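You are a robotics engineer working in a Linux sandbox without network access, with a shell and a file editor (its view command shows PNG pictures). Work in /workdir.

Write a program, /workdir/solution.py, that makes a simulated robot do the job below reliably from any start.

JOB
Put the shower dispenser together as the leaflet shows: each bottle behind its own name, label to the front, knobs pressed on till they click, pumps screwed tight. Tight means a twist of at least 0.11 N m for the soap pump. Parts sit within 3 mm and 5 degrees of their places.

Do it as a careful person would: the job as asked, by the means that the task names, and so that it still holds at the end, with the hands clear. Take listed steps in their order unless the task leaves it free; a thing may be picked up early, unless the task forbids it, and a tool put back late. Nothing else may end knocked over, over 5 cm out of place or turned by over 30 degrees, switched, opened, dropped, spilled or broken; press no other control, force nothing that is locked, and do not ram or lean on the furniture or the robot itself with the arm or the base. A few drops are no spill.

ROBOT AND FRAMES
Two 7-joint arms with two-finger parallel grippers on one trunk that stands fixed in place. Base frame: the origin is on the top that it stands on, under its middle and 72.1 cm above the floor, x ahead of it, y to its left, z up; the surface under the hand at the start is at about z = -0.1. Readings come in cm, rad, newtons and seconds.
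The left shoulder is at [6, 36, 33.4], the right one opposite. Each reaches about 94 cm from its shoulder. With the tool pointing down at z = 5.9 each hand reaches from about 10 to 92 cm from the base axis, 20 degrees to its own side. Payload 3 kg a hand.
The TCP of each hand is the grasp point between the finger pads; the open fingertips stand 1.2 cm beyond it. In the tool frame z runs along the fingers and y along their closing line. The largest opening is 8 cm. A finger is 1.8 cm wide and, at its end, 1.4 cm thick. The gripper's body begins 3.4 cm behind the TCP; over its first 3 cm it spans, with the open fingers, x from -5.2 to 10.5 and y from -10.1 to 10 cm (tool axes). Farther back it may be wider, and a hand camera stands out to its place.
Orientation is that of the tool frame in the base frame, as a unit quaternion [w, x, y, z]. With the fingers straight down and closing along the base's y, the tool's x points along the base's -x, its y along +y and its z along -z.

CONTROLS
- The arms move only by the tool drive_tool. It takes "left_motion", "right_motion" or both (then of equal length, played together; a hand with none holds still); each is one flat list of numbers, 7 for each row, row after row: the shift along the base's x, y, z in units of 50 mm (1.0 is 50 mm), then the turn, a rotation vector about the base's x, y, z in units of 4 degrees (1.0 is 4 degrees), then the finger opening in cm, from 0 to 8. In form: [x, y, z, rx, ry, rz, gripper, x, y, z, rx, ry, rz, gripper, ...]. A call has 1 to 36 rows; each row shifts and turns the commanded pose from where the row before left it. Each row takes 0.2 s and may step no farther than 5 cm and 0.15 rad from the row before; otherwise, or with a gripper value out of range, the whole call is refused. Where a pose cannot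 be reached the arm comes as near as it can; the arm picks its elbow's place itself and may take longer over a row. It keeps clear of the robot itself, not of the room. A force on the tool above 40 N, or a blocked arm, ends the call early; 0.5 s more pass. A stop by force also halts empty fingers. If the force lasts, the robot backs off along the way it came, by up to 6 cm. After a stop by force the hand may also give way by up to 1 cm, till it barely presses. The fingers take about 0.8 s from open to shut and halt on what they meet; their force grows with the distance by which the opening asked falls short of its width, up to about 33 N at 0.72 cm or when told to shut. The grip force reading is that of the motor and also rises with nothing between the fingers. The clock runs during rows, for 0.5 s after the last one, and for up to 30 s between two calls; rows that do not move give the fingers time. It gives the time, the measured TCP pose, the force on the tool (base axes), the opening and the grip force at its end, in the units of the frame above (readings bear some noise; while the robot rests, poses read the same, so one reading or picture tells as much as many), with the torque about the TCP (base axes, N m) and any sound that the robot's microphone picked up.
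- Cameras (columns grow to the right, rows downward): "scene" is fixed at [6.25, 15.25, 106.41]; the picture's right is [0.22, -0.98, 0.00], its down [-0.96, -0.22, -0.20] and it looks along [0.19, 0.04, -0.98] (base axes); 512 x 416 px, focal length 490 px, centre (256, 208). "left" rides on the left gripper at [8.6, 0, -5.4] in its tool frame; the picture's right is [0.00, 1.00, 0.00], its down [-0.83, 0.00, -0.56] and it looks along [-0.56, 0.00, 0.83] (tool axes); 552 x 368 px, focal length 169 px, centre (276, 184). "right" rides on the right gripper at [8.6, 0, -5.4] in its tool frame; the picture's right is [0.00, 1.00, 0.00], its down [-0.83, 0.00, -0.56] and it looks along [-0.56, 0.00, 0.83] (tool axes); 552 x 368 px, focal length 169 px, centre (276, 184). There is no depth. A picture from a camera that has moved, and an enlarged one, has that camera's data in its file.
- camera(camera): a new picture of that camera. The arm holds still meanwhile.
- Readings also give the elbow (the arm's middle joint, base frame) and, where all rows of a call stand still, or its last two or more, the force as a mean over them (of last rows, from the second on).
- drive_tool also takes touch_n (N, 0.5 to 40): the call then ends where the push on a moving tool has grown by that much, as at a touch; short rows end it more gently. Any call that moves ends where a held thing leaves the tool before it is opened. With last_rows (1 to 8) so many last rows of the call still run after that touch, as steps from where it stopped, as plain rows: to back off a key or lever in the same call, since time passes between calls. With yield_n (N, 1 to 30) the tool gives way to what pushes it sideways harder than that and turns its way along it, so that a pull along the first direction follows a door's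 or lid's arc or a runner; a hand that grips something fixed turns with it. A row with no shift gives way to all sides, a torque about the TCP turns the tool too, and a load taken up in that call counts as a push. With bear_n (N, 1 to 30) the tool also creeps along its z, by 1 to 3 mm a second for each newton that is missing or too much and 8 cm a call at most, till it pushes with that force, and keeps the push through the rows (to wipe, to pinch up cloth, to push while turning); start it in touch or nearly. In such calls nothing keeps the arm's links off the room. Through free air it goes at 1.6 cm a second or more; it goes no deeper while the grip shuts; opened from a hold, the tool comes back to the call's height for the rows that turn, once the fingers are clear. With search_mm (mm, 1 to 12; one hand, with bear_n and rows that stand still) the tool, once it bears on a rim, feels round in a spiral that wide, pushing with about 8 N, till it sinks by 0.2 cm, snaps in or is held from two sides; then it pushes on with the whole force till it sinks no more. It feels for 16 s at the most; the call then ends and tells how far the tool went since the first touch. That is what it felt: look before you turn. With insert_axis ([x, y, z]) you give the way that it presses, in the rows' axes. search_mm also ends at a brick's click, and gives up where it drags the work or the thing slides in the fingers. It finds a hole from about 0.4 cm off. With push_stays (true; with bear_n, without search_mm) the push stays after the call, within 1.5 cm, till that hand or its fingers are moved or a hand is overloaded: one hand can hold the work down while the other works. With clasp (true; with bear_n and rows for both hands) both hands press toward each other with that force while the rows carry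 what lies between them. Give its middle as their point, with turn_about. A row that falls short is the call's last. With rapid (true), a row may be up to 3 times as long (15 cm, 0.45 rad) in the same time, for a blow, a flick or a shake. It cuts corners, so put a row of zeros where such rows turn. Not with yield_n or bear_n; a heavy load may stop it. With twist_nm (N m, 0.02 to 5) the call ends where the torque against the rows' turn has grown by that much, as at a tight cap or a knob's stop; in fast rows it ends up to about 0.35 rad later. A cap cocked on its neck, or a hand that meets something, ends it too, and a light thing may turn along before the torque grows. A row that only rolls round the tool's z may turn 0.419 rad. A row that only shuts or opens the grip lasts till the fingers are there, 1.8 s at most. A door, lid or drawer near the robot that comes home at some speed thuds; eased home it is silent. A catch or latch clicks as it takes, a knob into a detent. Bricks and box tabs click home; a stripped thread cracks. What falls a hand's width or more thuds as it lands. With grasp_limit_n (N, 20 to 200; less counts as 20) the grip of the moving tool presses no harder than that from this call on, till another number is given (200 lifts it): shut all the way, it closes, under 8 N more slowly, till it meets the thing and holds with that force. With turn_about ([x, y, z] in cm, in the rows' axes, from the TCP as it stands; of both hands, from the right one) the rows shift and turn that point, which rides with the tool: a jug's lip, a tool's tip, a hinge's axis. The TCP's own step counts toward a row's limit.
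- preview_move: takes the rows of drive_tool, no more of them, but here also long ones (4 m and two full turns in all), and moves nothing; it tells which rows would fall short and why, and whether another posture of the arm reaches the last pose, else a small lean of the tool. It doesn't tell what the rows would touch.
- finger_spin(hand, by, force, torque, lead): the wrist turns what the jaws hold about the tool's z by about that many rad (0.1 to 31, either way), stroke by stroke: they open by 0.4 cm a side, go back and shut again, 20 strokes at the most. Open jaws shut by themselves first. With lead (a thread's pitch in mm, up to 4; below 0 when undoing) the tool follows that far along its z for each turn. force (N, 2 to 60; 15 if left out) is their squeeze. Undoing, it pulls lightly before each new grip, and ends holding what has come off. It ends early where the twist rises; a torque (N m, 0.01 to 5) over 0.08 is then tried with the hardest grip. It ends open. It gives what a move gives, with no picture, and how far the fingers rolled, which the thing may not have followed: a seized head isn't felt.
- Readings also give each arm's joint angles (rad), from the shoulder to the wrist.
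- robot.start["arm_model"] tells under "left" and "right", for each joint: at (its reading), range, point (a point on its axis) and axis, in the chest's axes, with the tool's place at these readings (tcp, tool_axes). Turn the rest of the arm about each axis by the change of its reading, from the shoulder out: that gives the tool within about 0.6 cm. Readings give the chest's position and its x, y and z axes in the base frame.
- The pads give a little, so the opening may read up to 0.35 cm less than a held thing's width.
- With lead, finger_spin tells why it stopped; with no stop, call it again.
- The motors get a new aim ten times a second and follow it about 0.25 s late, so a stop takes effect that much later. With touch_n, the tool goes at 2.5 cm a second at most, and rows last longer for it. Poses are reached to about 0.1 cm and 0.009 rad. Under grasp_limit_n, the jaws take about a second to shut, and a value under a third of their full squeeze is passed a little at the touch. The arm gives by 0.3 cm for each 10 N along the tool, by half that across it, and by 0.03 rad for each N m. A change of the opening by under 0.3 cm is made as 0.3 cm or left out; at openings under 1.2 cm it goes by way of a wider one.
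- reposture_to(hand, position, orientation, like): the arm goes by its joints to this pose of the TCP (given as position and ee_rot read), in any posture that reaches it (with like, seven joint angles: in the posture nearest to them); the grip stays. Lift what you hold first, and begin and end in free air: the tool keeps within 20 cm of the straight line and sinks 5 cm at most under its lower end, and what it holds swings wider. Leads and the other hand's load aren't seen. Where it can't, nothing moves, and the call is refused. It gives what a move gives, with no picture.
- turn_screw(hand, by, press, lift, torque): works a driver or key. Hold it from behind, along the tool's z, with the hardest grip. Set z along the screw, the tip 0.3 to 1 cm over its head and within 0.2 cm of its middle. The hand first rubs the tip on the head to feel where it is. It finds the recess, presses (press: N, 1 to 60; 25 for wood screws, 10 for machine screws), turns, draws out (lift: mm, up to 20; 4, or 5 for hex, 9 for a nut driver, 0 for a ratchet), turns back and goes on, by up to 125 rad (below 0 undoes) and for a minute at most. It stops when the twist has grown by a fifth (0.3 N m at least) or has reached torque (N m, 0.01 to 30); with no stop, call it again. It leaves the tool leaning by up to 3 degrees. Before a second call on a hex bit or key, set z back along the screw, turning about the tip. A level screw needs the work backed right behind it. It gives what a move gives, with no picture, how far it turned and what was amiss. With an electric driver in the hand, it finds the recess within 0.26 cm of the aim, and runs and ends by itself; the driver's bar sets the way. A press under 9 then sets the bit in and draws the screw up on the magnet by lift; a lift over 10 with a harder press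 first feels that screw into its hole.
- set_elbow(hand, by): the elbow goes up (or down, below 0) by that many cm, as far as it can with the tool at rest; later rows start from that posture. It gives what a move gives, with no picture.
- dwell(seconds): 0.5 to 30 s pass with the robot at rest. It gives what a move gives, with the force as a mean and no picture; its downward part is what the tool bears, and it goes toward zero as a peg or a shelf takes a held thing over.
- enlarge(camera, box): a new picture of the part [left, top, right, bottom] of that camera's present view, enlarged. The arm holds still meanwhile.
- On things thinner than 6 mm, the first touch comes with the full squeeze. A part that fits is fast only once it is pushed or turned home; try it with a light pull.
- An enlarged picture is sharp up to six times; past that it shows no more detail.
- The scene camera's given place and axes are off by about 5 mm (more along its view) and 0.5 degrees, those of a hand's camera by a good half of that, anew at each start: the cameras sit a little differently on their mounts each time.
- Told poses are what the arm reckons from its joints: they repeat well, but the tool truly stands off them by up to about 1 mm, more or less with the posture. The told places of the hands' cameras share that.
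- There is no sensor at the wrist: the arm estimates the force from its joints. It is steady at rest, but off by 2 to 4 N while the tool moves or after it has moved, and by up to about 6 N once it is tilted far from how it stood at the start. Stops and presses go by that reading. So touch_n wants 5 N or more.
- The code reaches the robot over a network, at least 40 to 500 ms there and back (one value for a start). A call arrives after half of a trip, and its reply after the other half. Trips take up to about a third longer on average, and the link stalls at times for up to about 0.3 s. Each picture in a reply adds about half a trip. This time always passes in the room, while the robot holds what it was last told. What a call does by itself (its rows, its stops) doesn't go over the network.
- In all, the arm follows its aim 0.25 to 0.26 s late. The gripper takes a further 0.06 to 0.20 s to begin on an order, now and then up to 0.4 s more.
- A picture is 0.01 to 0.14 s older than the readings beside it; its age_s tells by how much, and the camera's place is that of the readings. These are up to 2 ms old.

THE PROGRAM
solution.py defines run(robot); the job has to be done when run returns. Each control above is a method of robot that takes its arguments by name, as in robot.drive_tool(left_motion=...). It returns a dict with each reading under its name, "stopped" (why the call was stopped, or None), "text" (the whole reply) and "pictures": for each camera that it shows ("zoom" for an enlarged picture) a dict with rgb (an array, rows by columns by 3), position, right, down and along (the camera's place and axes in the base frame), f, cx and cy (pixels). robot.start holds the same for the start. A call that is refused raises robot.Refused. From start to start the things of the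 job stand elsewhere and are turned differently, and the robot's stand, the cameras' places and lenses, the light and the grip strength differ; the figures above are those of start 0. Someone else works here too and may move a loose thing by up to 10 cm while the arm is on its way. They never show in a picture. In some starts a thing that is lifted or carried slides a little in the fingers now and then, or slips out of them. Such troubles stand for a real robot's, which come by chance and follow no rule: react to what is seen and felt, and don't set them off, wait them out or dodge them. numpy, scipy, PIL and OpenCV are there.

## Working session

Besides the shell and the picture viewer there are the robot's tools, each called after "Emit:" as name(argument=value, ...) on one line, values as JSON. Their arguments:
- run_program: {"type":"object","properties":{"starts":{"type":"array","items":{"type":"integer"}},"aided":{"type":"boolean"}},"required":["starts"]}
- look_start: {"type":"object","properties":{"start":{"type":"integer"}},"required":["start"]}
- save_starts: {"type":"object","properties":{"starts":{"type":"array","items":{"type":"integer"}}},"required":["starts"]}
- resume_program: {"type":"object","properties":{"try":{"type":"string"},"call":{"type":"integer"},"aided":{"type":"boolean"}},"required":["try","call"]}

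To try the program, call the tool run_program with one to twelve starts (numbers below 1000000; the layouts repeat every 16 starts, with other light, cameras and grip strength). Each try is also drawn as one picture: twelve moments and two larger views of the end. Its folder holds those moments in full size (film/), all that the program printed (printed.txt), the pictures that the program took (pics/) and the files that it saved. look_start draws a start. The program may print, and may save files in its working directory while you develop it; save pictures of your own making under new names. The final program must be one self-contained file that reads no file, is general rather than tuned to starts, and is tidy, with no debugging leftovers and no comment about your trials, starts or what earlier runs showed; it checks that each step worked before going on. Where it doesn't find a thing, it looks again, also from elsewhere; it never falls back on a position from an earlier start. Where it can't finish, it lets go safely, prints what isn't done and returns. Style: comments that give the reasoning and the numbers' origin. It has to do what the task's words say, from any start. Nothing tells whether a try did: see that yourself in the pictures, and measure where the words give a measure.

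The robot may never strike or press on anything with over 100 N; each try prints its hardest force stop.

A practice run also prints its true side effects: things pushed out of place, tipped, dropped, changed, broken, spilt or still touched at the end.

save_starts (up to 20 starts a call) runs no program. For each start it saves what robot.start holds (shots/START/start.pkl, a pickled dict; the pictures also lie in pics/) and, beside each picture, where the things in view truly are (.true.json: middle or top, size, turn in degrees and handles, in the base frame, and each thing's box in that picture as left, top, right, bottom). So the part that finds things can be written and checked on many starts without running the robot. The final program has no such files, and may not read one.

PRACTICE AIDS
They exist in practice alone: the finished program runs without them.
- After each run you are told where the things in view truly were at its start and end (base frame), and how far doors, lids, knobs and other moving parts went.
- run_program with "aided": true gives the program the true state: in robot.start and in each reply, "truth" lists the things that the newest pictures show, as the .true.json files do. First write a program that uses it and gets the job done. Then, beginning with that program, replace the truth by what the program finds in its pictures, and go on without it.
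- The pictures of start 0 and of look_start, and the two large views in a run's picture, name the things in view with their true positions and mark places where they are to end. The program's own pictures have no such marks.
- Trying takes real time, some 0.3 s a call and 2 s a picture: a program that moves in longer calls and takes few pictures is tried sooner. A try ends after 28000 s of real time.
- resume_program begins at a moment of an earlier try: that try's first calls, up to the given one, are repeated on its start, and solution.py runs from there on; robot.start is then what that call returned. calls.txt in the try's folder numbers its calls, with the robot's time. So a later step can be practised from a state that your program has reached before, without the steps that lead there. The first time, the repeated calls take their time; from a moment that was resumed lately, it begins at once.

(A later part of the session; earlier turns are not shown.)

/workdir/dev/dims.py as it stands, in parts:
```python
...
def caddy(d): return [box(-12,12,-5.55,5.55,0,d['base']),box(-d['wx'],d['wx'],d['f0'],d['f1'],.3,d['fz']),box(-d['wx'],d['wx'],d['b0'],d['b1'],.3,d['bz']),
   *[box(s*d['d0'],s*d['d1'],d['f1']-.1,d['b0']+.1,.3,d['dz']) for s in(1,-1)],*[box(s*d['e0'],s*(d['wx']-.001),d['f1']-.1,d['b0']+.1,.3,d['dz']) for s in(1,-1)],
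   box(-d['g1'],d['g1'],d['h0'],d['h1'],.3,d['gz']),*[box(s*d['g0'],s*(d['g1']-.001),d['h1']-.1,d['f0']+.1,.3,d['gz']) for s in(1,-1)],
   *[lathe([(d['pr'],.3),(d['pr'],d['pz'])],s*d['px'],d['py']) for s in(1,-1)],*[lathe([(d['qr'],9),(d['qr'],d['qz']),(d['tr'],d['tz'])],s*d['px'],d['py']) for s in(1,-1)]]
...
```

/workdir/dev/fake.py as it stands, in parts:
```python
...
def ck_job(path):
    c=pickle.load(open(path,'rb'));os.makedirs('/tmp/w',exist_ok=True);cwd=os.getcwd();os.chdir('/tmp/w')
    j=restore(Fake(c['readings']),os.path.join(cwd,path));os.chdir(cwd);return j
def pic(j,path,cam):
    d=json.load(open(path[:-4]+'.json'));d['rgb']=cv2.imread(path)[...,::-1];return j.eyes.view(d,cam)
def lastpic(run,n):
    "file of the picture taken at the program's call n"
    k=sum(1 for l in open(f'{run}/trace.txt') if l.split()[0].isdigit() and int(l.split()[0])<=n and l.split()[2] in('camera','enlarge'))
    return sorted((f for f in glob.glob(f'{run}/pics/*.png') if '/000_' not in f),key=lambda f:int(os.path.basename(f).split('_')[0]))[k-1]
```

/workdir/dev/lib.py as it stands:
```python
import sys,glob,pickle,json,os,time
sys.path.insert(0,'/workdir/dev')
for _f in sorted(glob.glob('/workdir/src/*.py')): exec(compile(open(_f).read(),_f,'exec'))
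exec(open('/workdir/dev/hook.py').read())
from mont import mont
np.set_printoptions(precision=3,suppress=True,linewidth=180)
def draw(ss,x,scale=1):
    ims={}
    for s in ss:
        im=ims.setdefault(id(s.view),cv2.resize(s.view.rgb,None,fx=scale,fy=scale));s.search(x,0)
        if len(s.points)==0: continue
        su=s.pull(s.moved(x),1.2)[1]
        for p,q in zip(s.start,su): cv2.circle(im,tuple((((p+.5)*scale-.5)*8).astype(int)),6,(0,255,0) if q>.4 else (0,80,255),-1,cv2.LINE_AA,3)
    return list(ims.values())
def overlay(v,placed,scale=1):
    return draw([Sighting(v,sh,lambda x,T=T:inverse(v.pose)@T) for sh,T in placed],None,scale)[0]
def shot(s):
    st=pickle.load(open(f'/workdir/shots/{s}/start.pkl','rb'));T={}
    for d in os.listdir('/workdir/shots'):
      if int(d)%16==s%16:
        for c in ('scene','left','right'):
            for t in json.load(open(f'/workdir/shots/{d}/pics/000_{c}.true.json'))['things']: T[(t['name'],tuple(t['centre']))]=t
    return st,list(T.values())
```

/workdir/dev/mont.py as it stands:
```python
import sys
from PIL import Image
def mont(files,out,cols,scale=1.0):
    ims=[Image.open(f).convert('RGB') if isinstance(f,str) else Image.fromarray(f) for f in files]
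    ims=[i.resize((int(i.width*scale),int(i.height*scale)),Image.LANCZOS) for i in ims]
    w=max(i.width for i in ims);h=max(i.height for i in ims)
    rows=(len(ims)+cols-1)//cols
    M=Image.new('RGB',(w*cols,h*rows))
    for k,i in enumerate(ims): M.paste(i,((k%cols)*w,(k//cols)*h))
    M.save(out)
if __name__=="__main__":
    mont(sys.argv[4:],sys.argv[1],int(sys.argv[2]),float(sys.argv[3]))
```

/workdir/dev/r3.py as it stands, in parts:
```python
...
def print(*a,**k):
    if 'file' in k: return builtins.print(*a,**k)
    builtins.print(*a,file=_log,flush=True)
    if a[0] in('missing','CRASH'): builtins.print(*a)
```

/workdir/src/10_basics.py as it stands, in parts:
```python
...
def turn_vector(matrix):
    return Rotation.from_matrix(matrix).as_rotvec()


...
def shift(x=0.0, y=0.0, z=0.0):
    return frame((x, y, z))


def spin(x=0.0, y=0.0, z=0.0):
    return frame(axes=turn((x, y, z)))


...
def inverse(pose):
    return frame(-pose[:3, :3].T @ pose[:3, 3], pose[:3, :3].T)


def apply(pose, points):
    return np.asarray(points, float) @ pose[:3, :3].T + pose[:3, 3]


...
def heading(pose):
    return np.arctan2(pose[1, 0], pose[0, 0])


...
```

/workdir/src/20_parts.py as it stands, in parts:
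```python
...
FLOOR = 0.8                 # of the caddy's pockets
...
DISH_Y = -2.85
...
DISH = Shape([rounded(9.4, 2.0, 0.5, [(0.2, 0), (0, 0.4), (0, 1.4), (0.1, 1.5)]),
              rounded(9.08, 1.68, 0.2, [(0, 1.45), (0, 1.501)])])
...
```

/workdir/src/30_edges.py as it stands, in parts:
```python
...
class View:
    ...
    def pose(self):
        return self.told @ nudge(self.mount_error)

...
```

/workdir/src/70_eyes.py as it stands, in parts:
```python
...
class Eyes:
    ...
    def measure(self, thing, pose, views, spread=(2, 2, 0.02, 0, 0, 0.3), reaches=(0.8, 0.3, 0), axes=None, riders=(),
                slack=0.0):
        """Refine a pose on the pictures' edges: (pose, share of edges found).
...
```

View /tmp/a.png

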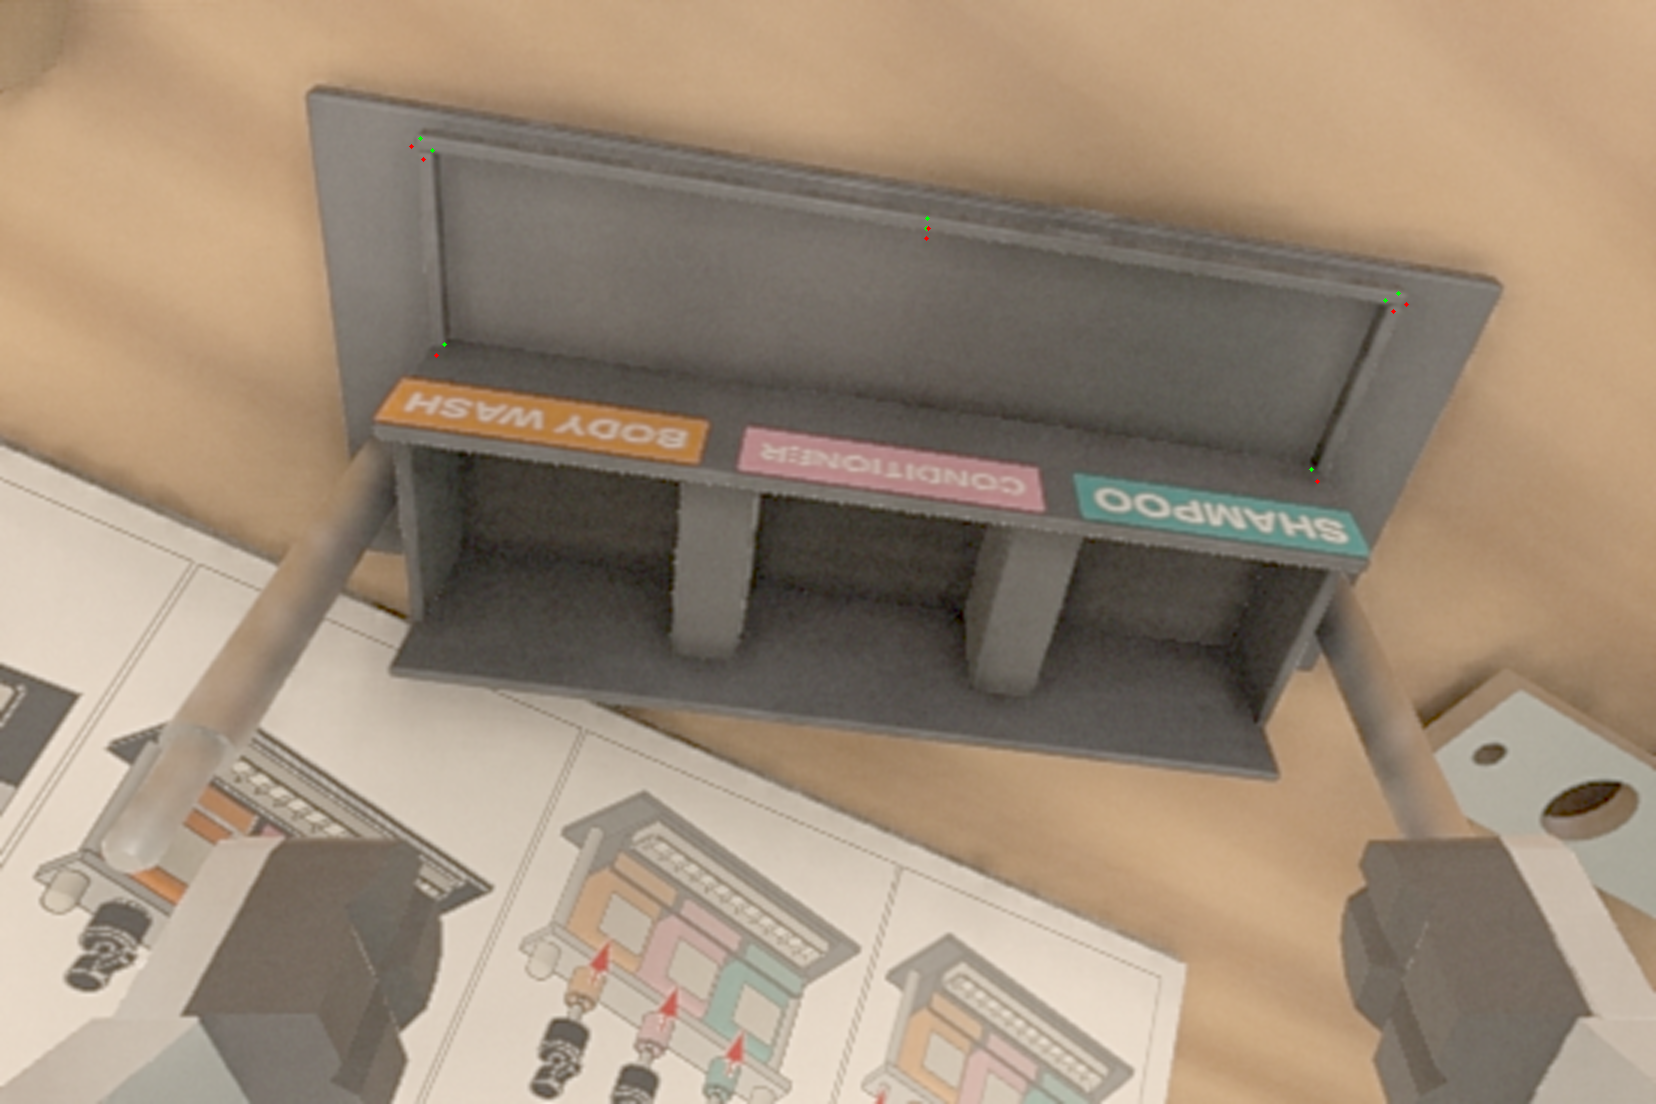

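```bash
cd /workdir/dev; sed -n 1,160p ../src/30_edges.py
```

```text
# ---------------------------------------------------------------------------
# Pictures, and fitting shapes to their edges
# ---------------------------------------------------------------------------

# The hand camera's given place in the tool frame (columns: right, down, along).
MOUNT = frame((8.62, 0.02, -5.355), Rotation.from_matrix(
    [[-0.0016, -0.8268, -0.5625], [1.0, -0.0016, -0.0005], [-0.0005, -0.5625, 0.8268]]).as_matrix())


class View:
    """A picture with its camera. mount_error is that camera's live calibration (6 numbers)."""

    def __init__(self, picture, camera, mount_error, opening=None):
        self.rgb = np.ascontiguousarray(picture["rgb"][..., :3], np.uint8)
        self.f = picture["f"]
        self.centre = np.array([picture["cx"], picture["cy"]]) - 0.5      # as array indices
        self.size = np.array(self.rgb.shape[1::-1])
        axes = np.array([picture["right"], picture["down"], picture["along"]], float).T
        self.told = frame(picture["position"], Rotation.from_matrix(axes).as_matrix())
        self.camera, self.mount_error, self.opening = camera, mount_error, opening
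        self.tool = self.told @ inverse(MOUNT)
        self._smooth = {}

    @property
    def pose(self):
        return self.told @ nudge(self.mount_error)

    def pixels(self, in_camera):
        return in_camera[..., :2] / np.maximum(in_camera[..., 2:], 0.1) * self.f + self.centre

    def project(self, points):
        return self.pixels(apply(inverse(self.pose), points))

    def contains(self, pixels, margin=2):
        return np.all((pixels >= margin) & (pixels <= self.size - 1 - margin), -1)

    def rays(self, pixels):
        flat = (np.asarray(pixels, float) - self.centre) / self.f
        return np.concatenate([flat, np.ones_like(flat[..., :1])], -1) @ self.pose[:3, :3].T

    def on_level(self, pixels, z):
        """Where the sight lines of these pixels meet a level plane."""
        rays, eye = self.rays(pixels), self.pose[:3, 3]
        return eye + rays * (z - eye[2]) / np.minimum(rays[..., 2:], -1e-3)

    def smooth(self, blur):
        """Log colours, so that an edge is as strong in shade as in light."""
        if blur not in self._smooth:
            self._smooth[blur] = cv2.GaussianBlur(np.log(self.rgb + np.float32(40)), (0, 0), blur)
        return self._smooth[blur]

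    def fingers(self):
        half = shift(y=self.opening / 2)
        return [(FINGER, self.tool @ half), (FINGER, self.tool @ spin(z=np.pi) @ half)]

    def shows(self, points, screens=(), own_hand=True):
        """Which points are in the picture and behind none of the (shape, pose) screens."""
        shown = self.contains(self.project(points)) & (apply(inverse(self.pose), points)[:, 2] > 1)
        if self.opening is not None:
            screens = [*screens, (PALM, self.tool), *(self.fingers() if own_hand else [])]
        for shape, pose in screens:
            back = inverse(pose)
            shown[shown] = ~shape.hides(apply(back, self.pose[:3, 3]), apply(back, points[shown]), -0.06)
        return shown


def sample(image, pixels):
    grid = np.asarray(pixels, np.float32)
    flat = grid.reshape(-1, grid.shape[-2], 2)
    values = cv2.remap(image, flat, None, cv2.INTER_LINEAR, borderMode=cv2.BORDER_REPLICATE)
    return values.reshape(grid.shape[:-1] + image.shape[2:])


class Sighting:
    """One shape in one picture. locate(x) gives its pose in the camera for the unknowns x."""

    STEPS = 9           # samples to each side of an expected edge
    FAINT = 0.035       # log colour change per sample at which an edge counts half

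    def __init__(self, view, shape, locate, screens=(), weight=1.0):
        self.view, self.shape, self.locate, self.screens, self.weight = view, shape, locate, screens, weight

    def search(self, x, reach):
        """Collect the strongest colour edges within reach (cm) across each expected edge."""
        view, shape, pose = self.view, self.shape, self.locate(x)
        shown = shape.edges_from(inverse(pose)[:3, 3])
        shown = shown[view.shows(apply(view.pose @ pose, shape.points[shown]), self.screens, shape is not FINGER)]
        self.shown, self.points = shown, shape.points[shown]
        if not len(shown):
            return
        seen = apply(pose, self.points)
        self.start = view.pixels(seen)
        run = view.pixels(apply(pose, self.points + 0.01 * shape.tangents[shown])) - self.start
        self.px_per_cm = view.f / np.median(seen[:, 2])
        # An edge seen end on tells little.
        self.worth = shape.weights[shown] * np.minimum(1, np.linalg.norm(run, axis=1) / (0.01 * self.px_per_cm))
        along = unit(run)
        self.across = along[:, ::-1] * (1, -1)
        self.step = float(np.clip(np.round(reach * self.px_per_cm / self.STEPS), 1, 12))
        offsets = np.arange(-self.STEPS - 2, self.STEPS + 3) * self.step
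        line = self.start[:, None] + offsets[:, None] * self.across[:, None]
        image = view.smooth(0.3 + 0.5 * self.step)
        colours = np.mean([sample(image, line + k * self.step * along[:, None]) for k in (-2, -0.7, 0.7, 2)], 0)
        change = np.linalg.norm(colours[:, 2:] - colours[:, :-2], axis=2) / 2
        change *= view.contains(line[:, 1:-1], 1)
        before, here, after = change[:, :-2], change[:, 1:-1], change[:, 2:]
        peaks = np.where((here > before) & (here >= after), here, 0)
        places = offsets[2:-2] + self.step * (before - after) / np.minimum(2 * (before + after - 2 * here), -1e-9)
        best = np.argsort(-peaks, 1)[:, :4]
        peaks = np.take_along_axis(peaks, best, 1)
        self.found = np.where(peaks > 0, np.take_along_axis(places, best, 1), 0)
        # Faint edges count less, and so do those beside a much stronger one.
        self.strength = peaks ** 2 / (peaks ** 2 + self.FAINT ** 2) * peaks / (peaks[:, :1] + 1e-9)

    def moved(self, x):
        return np.sum((self.view.pixels(apply(self.locate(x), self.points)) - self.start) * self.across, 1)

    def pull(self, now, width):
        """For each point: how far off its likely edge is (px), and how sure that match is."""
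        gaps = self.found - now[:, None]
        match = self.strength * np.exp(-0.5 * (gaps / width) ** 2)
        total = match.sum(1)
        return (match * gaps).sum(1) / (total + 1e-9), total / (total + 0.15)

    def support(self, x):
        """The share of the expected edges that the picture really has."""
        self.search(x, 0)
        if len(self.points) < 8:
            return 0.0
        sure = self.pull(self.moved(x), max(1.0, 0.025 * self.px_per_cm))[1]
        return float(np.average(sure, weights=self.worth))


def fit(sightings, spread, reaches=(0.8, 0.3, 0.0), x=None):
    """Unknowns (prior: 0 +- spread) that lay the shapes on the edges, searched coarse to fine."""
    spread = np.asarray(spread, float)
    x = np.zeros(len(spread)) if x is None else x.copy()
    free = np.flatnonzero(spread > 0)
    for reach in reaches:
        linear = []
        for s in sightings:
            s.search(x, reach)
            if len(s.points):
                slopes = [s.moved(x + 1e-4 * (np.arange(len(x)) == k)) / 1e-4 for k in free]
                linear.append((s, np.array(slopes).T))
        change = np.zeros(len(free))
        for width in (5, 4, 3, 2.5, 2, 1.5, 1.5) if reach else (3, 2, 1.5, 1.2, 1.2):
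            normal = np.diag(spread[free] ** -2.0)
            slope = -normal @ (x[free] + change)
            for s, jacobian in linear:
                gap, sure = s.pull(jacobian @ change, width * s.step)
                # Neighbouring points err together, so each is trusted to two samples only.
                weight = s.weight * s.worth * sure / (2.0 * s.step) ** 2
                normal = normal + jacobian.T @ (jacobian * weight[:, None])
                slope = slope + jacobian.T @ (weight * gap)
            change += np.linalg.solve(normal, slope)
        x[free] += change
    return x
```

```bash
cd /workdir/dev; cat > t13.py <<'EOF'
from fake import *
import lib;lib.show=lambda *a:None
ims=[]
for r,lip in (('034_start20',0),('035_start24',0),('035_start29',0),('035_start31',0),('035_start38',0),('035_start39',0),('034_start25',1),('035_start18',1),('035_start41',1),('035_start36',1),('035_start37',1),('035_start42',1)):
    d='../runs/'+r;j=ck_job(d+'/ck_1.pkl');n=j.robot.n
    cam=[l for l in open(d+'/trace.txt') if l.startswith(f'{n} ')][0].split("'")[3]
    v=pic(j,lastpic(d,n),cam);D=j.kit.dish;C=j.kit.caddy.pose
    mid=C@shift(0,DISH_Y,FLOOR);res=[]
    for T in (mid,mid@shift(.2,0,.25)@spin(y=-.027),mid@shift(-.2,0,.25)@spin(y=.027),mid@shift(0,-.2,.25)@spin(x=-.125)):
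        p,s=j.eyes.measure(D,T,[v],(0.3,0.3,0.02,0,0,.1),(0.3,0.1,0));o=inverse(mid)@p
        res.append(f'{s:.2f}({o[0,3]:5.2f},{o[1,3]:5.2f},{np.degrees(heading(o)):4.1f})')
    p,s=j.eyes.measure(D,mid,[v],(0.3,0.3,0.02,0,.03,.004),(0.3,0.1,0,0),axes=mid);o=inverse(mid)@p
    builtins.print(r,lip,*res,'|',o[:3,3].round(2),np.degrees(turn_vector(o[:3,:3])).round(1),round(s,2),apply(inverse(mid),v.pose[:3,3]).round())
    ims.append(overlay(v,[(DISH,mid)])[...,::-1])
cv2.imwrite('/tmp/a.png',np.vstack([np.hstack(ims[i:i+3]) for i in (0,6,9)]))
EOF
python t13.py
```

```text
034_start20 0 0.69( 0.04,-0.17,-0.3) 0.63(-0.01,-0.27,-0.9) 0.63( 0.29,-0.28, 0.4) 0.49(-0.03,-0.36,-0.3) | [ 0.05 -0.17 -0.01] [-0.   0.1 -0.2] 0.69 [  4. -11.  24.]
035_start24 0 0.67(-0.03,-0.10,-0.1) 0.61(-0.31,-0.17,-0.5) 0.65(-0.03,-0.17, 0.4) 0.49(-0.00,-0.30,-0.2) | [-0.03 -0.1  -0.01] [-0.   0.4  0.1] 0.68 [-7. -8. 24.]
035_start29 0 0.69(-0.05,-0.10, 0.0) 0.64(-0.01,-0.20,-0.7) 0.62( 0.05,-0.20, 0.7) 0.49( 0.03,-0.30,-0.0) | [-0.04 -0.1  -0.01] [0.  0.2 0.1] 0.69 [ -4. -10.  24.]
035_start31 0 0.67( 0.03,-0.04,-0.1) 0.64( 0.01,-0.12,-0.6) 0.63( 0.32,-0.12, 0.4) 0.51(-0.01,-0.29,-0.3) | [ 0.02 -0.05 -0.01] [-0.  -0.3 -0.2] 0.67 [ 7. -8. 24.]
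035_start38 0 0.69(-0.04,-0.11,-0.2) 0.63(-0.34,-0.18,-0.7) 0.66(-0.03,-0.18, 0.3) 0.50(-0.00,-0.31,-0.1) | [-0.02 -0.11 -0.01] [ 0.   0.6 -0. ] 0.69 [-7. -8. 24.]
035_start39 0 0.73(-0.03,-0.07, 0.1) 0.68(-0.02,-0.20,-0.8) 0.73(-0.11,-0.20, 0.8) 0.51(-0.07,-0.27, 0.2) | [-0.03 -0.07  0.  ] [-0.   0.   0.1] 0.73 [-13. -15.  30.]
034_start25 1 0.64( 0.18, 0.02, 0.4) 0.68( 0.22,-0.06,-0.1) 0.64( 0.16,-0.06, 0.9) 0.51( 0.19,-0.25, 0.3) | [0.25 0.02 0.01] [ 0.  -3.1 -0.4] 0.66 [ -9. -11.  29.]
035_start18 1 0.63( 0.24, 0.03, 0.2) 0.68( 0.25,-0.03,-0.1) 0.60(-0.10,-0.04, 0.7) 0.53( 0.25,-0.20, 0.3) | [0.27 0.03 0.01] [-0.  -2.5 -0.3] 0.67 [-8. -8. 24.]
035_start41 1 0.68( 0.12,-0.02, 0.3) 0.72( 0.15,-0.09,-0.2) 0.67( 0.09,-0.10, 0.8) 0.51( 0.14,-0.26, 0.3) | [ 0.18 -0.02  0.01] [ 0.  -2.6 -0.4] 0.71 [ -9. -10.  29.]
035_start36 1 0.61( 0.15,-0.04, 0.5) 0.67( 0.10,-0.13,-0.1) 0.65( 0.23,-0.13, 1.3) 0.46( 0.16,-0.36,-0.3) | [ 0.12 -0.04  0.04] [-0.  -0.9  0.2] 0.61 [  1. -12.  24.]
035_start37 1 0.66(-0.09,-0.09,-0.3) 0.63(-0.06,-0.17,-0.9) 0.68(-0.12,-0.17, 0.2) 0.50(-0.08,-0.36, 0.1) | [-0.09 -0.09  0.01] [-0.   0.4 -0.2] 0.66 [ -9. -10.  29.]
035_start42 1 0.65( 0.15,-0.08, 0.3) 0.69( 0.18,-0.18,-0.3) 0.64( 0.25,-0.19, 1.0) 0.48( 0.21,-0.34,-0.3) | [ 0.17 -0.09  0.04] [ 0.  -1.9 -0.3] 0.63 [ -4. -10.  24.]
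```

View /tmp/a.png

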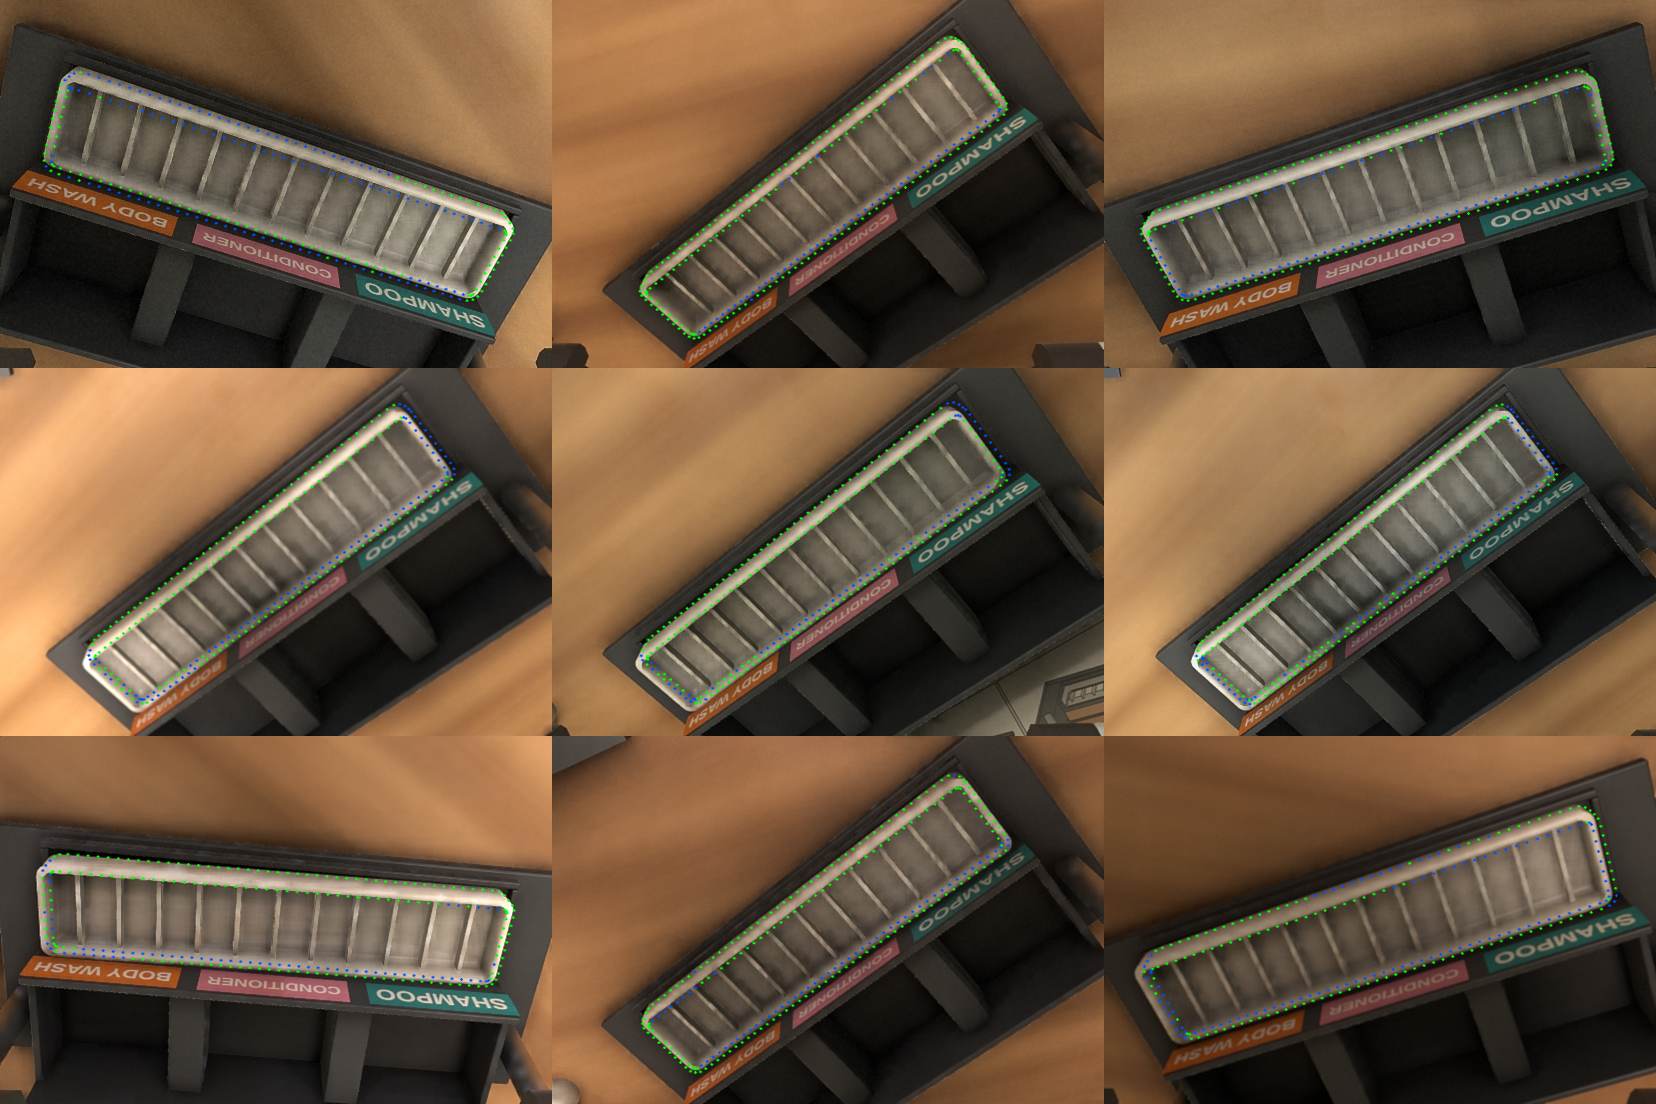

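```bash
cd /workdir && wc -l src/*.py && cat src/79_fit.py
```

```text
   154 src/10_basics.py
    72 src/20_parts.py
   160 src/30_edges.py
    95 src/40_arm.py
   116 src/45_room.py
   249 src/50_find.py
   220 src/55_kit.py
   403 src/60_body.py
   112 src/62_route.py
   192 src/70_eyes.py
   374 src/75_survey.py
   289 src/78_handle.py
   196 src/79_fit.py
   126 src/80_job.py
  2758 total
# ---------------------------------------------------------------------------
# Fitting parts to the caddy
# ---------------------------------------------------------------------------

class Fitting:
    GIVE = np.array([0.015, 0.015, 0.03])       # cm by which the arm yields to a newton
    OVERRUN = 0.5       # rad past the thread's end: plain to see, yet the nozzle stays clear of the fingers

    def __init__(self, handling):
        self.handling, self.survey = handling, handling.survey
        self.kit, self.eyes, self.body = handling.kit, handling.eyes, handling.body

    def fit(self, hand):
        """Put the load in its place, make it fast if it is a knob or a pump, and let go. False if it can't get there."""
        part = self.body.load[hand][0]
        seats = self.kit.free_seats(part)
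        try:
            seat = seats[self.handling.bring(hand, [self.kit.caddy.pose @ seat for seat in seats])]
        except NoWay:
            return False
        self.aim(hand)
        work = {DISH: self.lay_in, KNOB: self.press_on, PUMP: self.set_on}.get(part.shape, self.slide_in)
        work(hand, part, seat)
        self.body.release(hand, self.handling.LOOSE)
        return True

    def fasten(self, part):
        """Come back to a knob or a pump that is in its place, but still loose."""
        handling = self.handling
        hand, hold = handling.approach(part, handling.picks(part))
        self.survey.measure_caddy(hand)
        if part.shape is PUMP:
            handling.grip(hand, part, hold)
            self.screw(hand, part)
            self.body.release(hand, handling.LOOSE)
        else:
            # Shut fingertips on its top cannot slide along it, as a grip can.
            self.body.set_opening(hand, 0, wait=3)
            tips = frame(apply(part.pose, (0, 0, KNOB_HIGH + 0.5)), self.body.tool(hand)[:3, :3])
            self.body.glide_exactly(hand, tips @ shift(z=-FINGERTIP))
            self.press(hand, part, self.body.force(hand))

    def check(self, part):
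        """See whether the part is in its seat, and fast if it has to be."""
        view, fast = self.survey.view_seated(part), part.clicked or part.shape is not KNOB
        if part.shape is PUMP:
            lag = self.survey.nozzle_lag(part, view)
            self.turn(part, -lag)
            print('   lag', round(lag, 2), 'turned', round(part.turned, 2)) #DEV
            fast = lag > self.OVERRUN / 3
        if not self.survey.is_in_seat(part, view):
            part.doubts += 1
            # A second look may clear the doubt. If not, what isn't fast yet is treated as if it had been dropped.
            if part.doubts % 2 == 0 and not (part.clicked or part.turned):
                part.seat = None
                part.lose()
            raise Trouble(f"the {part.name} does not look properly seated")
        part.done = fast

    def aim(self, hand):
        """Measure load and caddy with one camera in one posture, so that their errors cancel."""
        body, caddy, here = self.body, self.kit.caddy, self.body.tool(hand)
        if body.load[hand][0].shape in (BAR, DISH):
            # These hide what they go onto, so the hand steps aside for the picture, best to the front.
            front = -here[:3, 1] * np.sign(here[:3, 1] @ caddy.pose[:3, 1])
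            asides = [frame(side * front + back * here[:3, 0] * (1, 1, 0) + up * UP) @ here
                      for side in (5, -5, 3) for up in (1.5, 6, 12) for back in (3, 0)]
            body.glide(hand, next((aside for aside in asides if body.is_free(hand, aside)), here), speed=4.0)
        self.survey.measure_caddy(hand)
        if apart(body.tool(hand), here) > 1:
            body.glide(hand, here, speed=4.0)
        self.handling.measure_grip(hand)

    def feel_in(self, hand, part, seat):
        """The part bears on a rim: feel round for the opening. Returns its height above the seat."""
        self.body.step(hand, wait=3, bear_n=10.0, search_mm=4.0, insert_axis=[0.0, 0.0, -1.0])
        print('   FELT', P(inverse(self.kit.caddy.pose @ seat) @ part.pose)) #DEV
        return (inverse(self.kit.caddy.pose @ seat) @ part.pose)[2, 3]

    def slide_in(self, hand, part, seat, height=None, forward=0.0):
        caddy = self.kit.caddy.pose
        asides = [0.14 * side * caddy[:3, axis] for axis in (1, 0) for side in (-1, 1)]     # there is 1 mm of play
        self.handling.lower_into(hand, caddy @ shift(y=-forward) @ seat, height or part.entry + 0.4, asides)
        self.kit.put(part, seat)

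    def lay_in(self, hand, dish, seat):
        """The dish has 1 mm of play to the wall behind it, so it comes down farther out, to just over the lip.

        Its rounded bottom gives it more play at the low lip than at the wall, so it is aimed a little forward."""
        out = self.kit.caddy.pose @ shift(y=-0.5) @ seat
        self.handling.hold_at(hand, shift(z=dish.entry + 0.4) @ out)
        if self.handling.lower(hand, shift(z=0.65) @ out, beyond=0) > 0.4:
            raise Trouble("the dish met something on its way down")
        self.slide_in(hand, dish, seat, 0.65, 0.08)

    # -- knobs ------------------------------------------------------------------

    def press(self, hand, knob, unloaded):
        """Push down step by step until it clicks, up to a third over the 25 N that such a fit may take."""
        body = self.body
        for _ in range(18):
            push = body.force(hand) - unloaded
            print('   press', body.tool(hand)[:3, 3], push, body.heard) #DEV
            if "snap" in body.heard or push[2] > 31:
                break
            # It needs a straight push, and a stretched arm strays sideways as it presses.
            body.step(hand, (*(self.GIVE * push)[:2], -0.13), speed=0.7)
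        knob.clicked = "snap" in body.heard
        body.step(hand, self.GIVE * (body.force(hand) - unloaded), speed=2.5)
        print('   eased', body.tool(hand)[:3, 3], body.force(hand) - unloaded, body.heard) #DEV

    def press_on(self, hand, knob, seat):
        goal = self.kit.caddy.pose @ seat
        self.handling.hold_at(hand, shift(z=knob.entry + 0.3) @ goal)
        unloaded, self.body.heard = self.body.force(hand), ""
        # Its bore is a sliding fit that takes about 10 N.
        if self.handling.lower(hand, goal, force=12.0, speed=0.6) > 1.0 and self.feel_in(hand, knob, seat) > 1.0:
            raise Trouble("the knob did not find its pin")
        self.kit.put(knob, seat)
        self.press(hand, knob, unloaded)

    # -- pumps --------------------------------------------------------------------

    def set_on(self, hand, pump, seat):
        handling = self.handling
        handling.hold_at(hand, shift(z=pump.entry + 0.4) @ self.kit.caddy.pose @ seat)
        if handling.lower(hand, shift(z=2.0) @ self.kit.caddy.pose @ seat, beyond=0, speed=2.5) > 0.5:
            raise Trouble("the pump's tube did not go into the bottle")
        self.aim(hand)
        goal = self.kit.caddy.pose @ seat
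        handling.hold_at(hand, shift(z=1.5) @ goal)
        if handling.lower(hand, goal, speed=1.0) > 0.4 and self.feel_in(hand, pump, seat) > 0.4:
            raise Trouble("the pump's collar did not go over the neck")
        self.kit.put(pump, seat)
        pump.turned = 0.0
        self.screw(hand, pump)

    def turn(self, pump, angle):
        """Note that the pump has gone on down its thread."""
        pump.turned += angle
        self.kit.put(pump, pump.seat @ shift(z=-LEAD * angle / (2 * np.pi)) @ spin(z=-angle))

    def room_to_turn(self, hand, pump, way):
        """How far the hand can go round the pump: clockwise (way 1), which tightens, or back (-1)."""
        body, arm, axis = self.body, self.body.arms[hand], frame(pump.pose[:3, 3])
        here = body.tool(hand)
        most = abs((arm.high if way * arm.roll_sign > 0 else arm.low)[6] - body.joints(hand)[6]) - 0.2
        if tilt(here) < np.pi - 0.1:
            most = min(most, 0.65)      # a leaning hand would swing the whole arm round
        poses = [axis @ spin(z=-way * angle) @ inverse(axis) @ here for angle in np.arange(0.1, most, 0.1)]
        return 0.1 * body.free_steps(hand, poses, body.surroundings(pump), HAND_BALLS)

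    def shift_grip(self, hand, pump):
        """Let go, pass over the nozzle, and take the head again with the wrist wound back."""
        body = self.body
        body.release(hand, self.handling.GAPE)
        body.step(hand, 2.4 * UP, speed=5.0)
        above = shift(z=2.4) @ pump.pose @ pump.holds[0][1]
        skew = heading(body.tool(hand)) - heading(above)
        if tilt(body.tool(hand)) < np.pi - 0.05:
            body.glide(hand, above @ spin(z=-skew), speed=4.0)
        # The nozzle may point to either side of the hand, so the holds are half a turn apart.
        back = self.room_to_turn(hand, pump, -1)
        back -= (skew + back) % np.pi
        if back < 0.3:
            raise Trouble("the hand has no room to turn the pump")
        body.step(hand, twist=back * UP, rate=1.5)
        self.handling.grip(hand, pump, pump.holds[0][1] @ spin(z=-skew - back))

    def screw(self, hand, pump):
        """Turn the pump to its thread's end and on, so that the fingers, at their full grip, slip round its head.

        That takes about 0.4 N m, and it shows afterwards as a lag of the nozzle. The torque estimate is off by
        0.2 N m, too much to tell 0.11 by, so it only guards against a much harder stop."""
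        body = self.body
        body.trail[hand].clear()        # it won't lead back from where the wrist ends up
        end = THREAD if pump.turned < THREAD else pump.turned + np.pi
        while pump.turned < end + self.OVERRUN - 0.05:
            # The overrun is made slowly and in one grip.
            last = pump.turned > end - 0.25
            wanted = end + (self.OVERRUN if last else -0.15) - pump.turned
            leaning = pump.turned > 0 and tilt(body.tool(hand)) < np.pi - 0.1
            if leaning or self.room_to_turn(hand, pump, 1) < (wanted if last else 0.3):
                self.shift_grip(hand, pump)
            angle, before = min(self.room_to_turn(hand, pump, 1), wanted), body.tool(hand)
            # The thread takes the collar under a light push.
            push = {"bear_n": 5.0} if pump.turned == 0 or end > THREAD else {}
            stopped = body.step(hand, -UP * LEAD * angle / (2 * np.pi), -angle * UP, rate=0.3 if last or end > THREAD else 0.74,
                                twist_nm=0.8 if last else 0.5, turn_about=(pump.pose - before)[:3, 3].tolist(), **push)["stopped"]
            angle = (heading(before) - heading(body.tool(hand)) + 0.3) % (2 * np.pi) - 0.3
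            print('   turned', round(pump.turned + angle, 2), stopped, P(inverse(self.kit.caddy.pose) @ pump.pose), body.force(hand), body.readings[f'{hand}_ft_torque']) #DEV
            self.turn(pump, angle)
            if stopped or angle < 0.05:
                break
```

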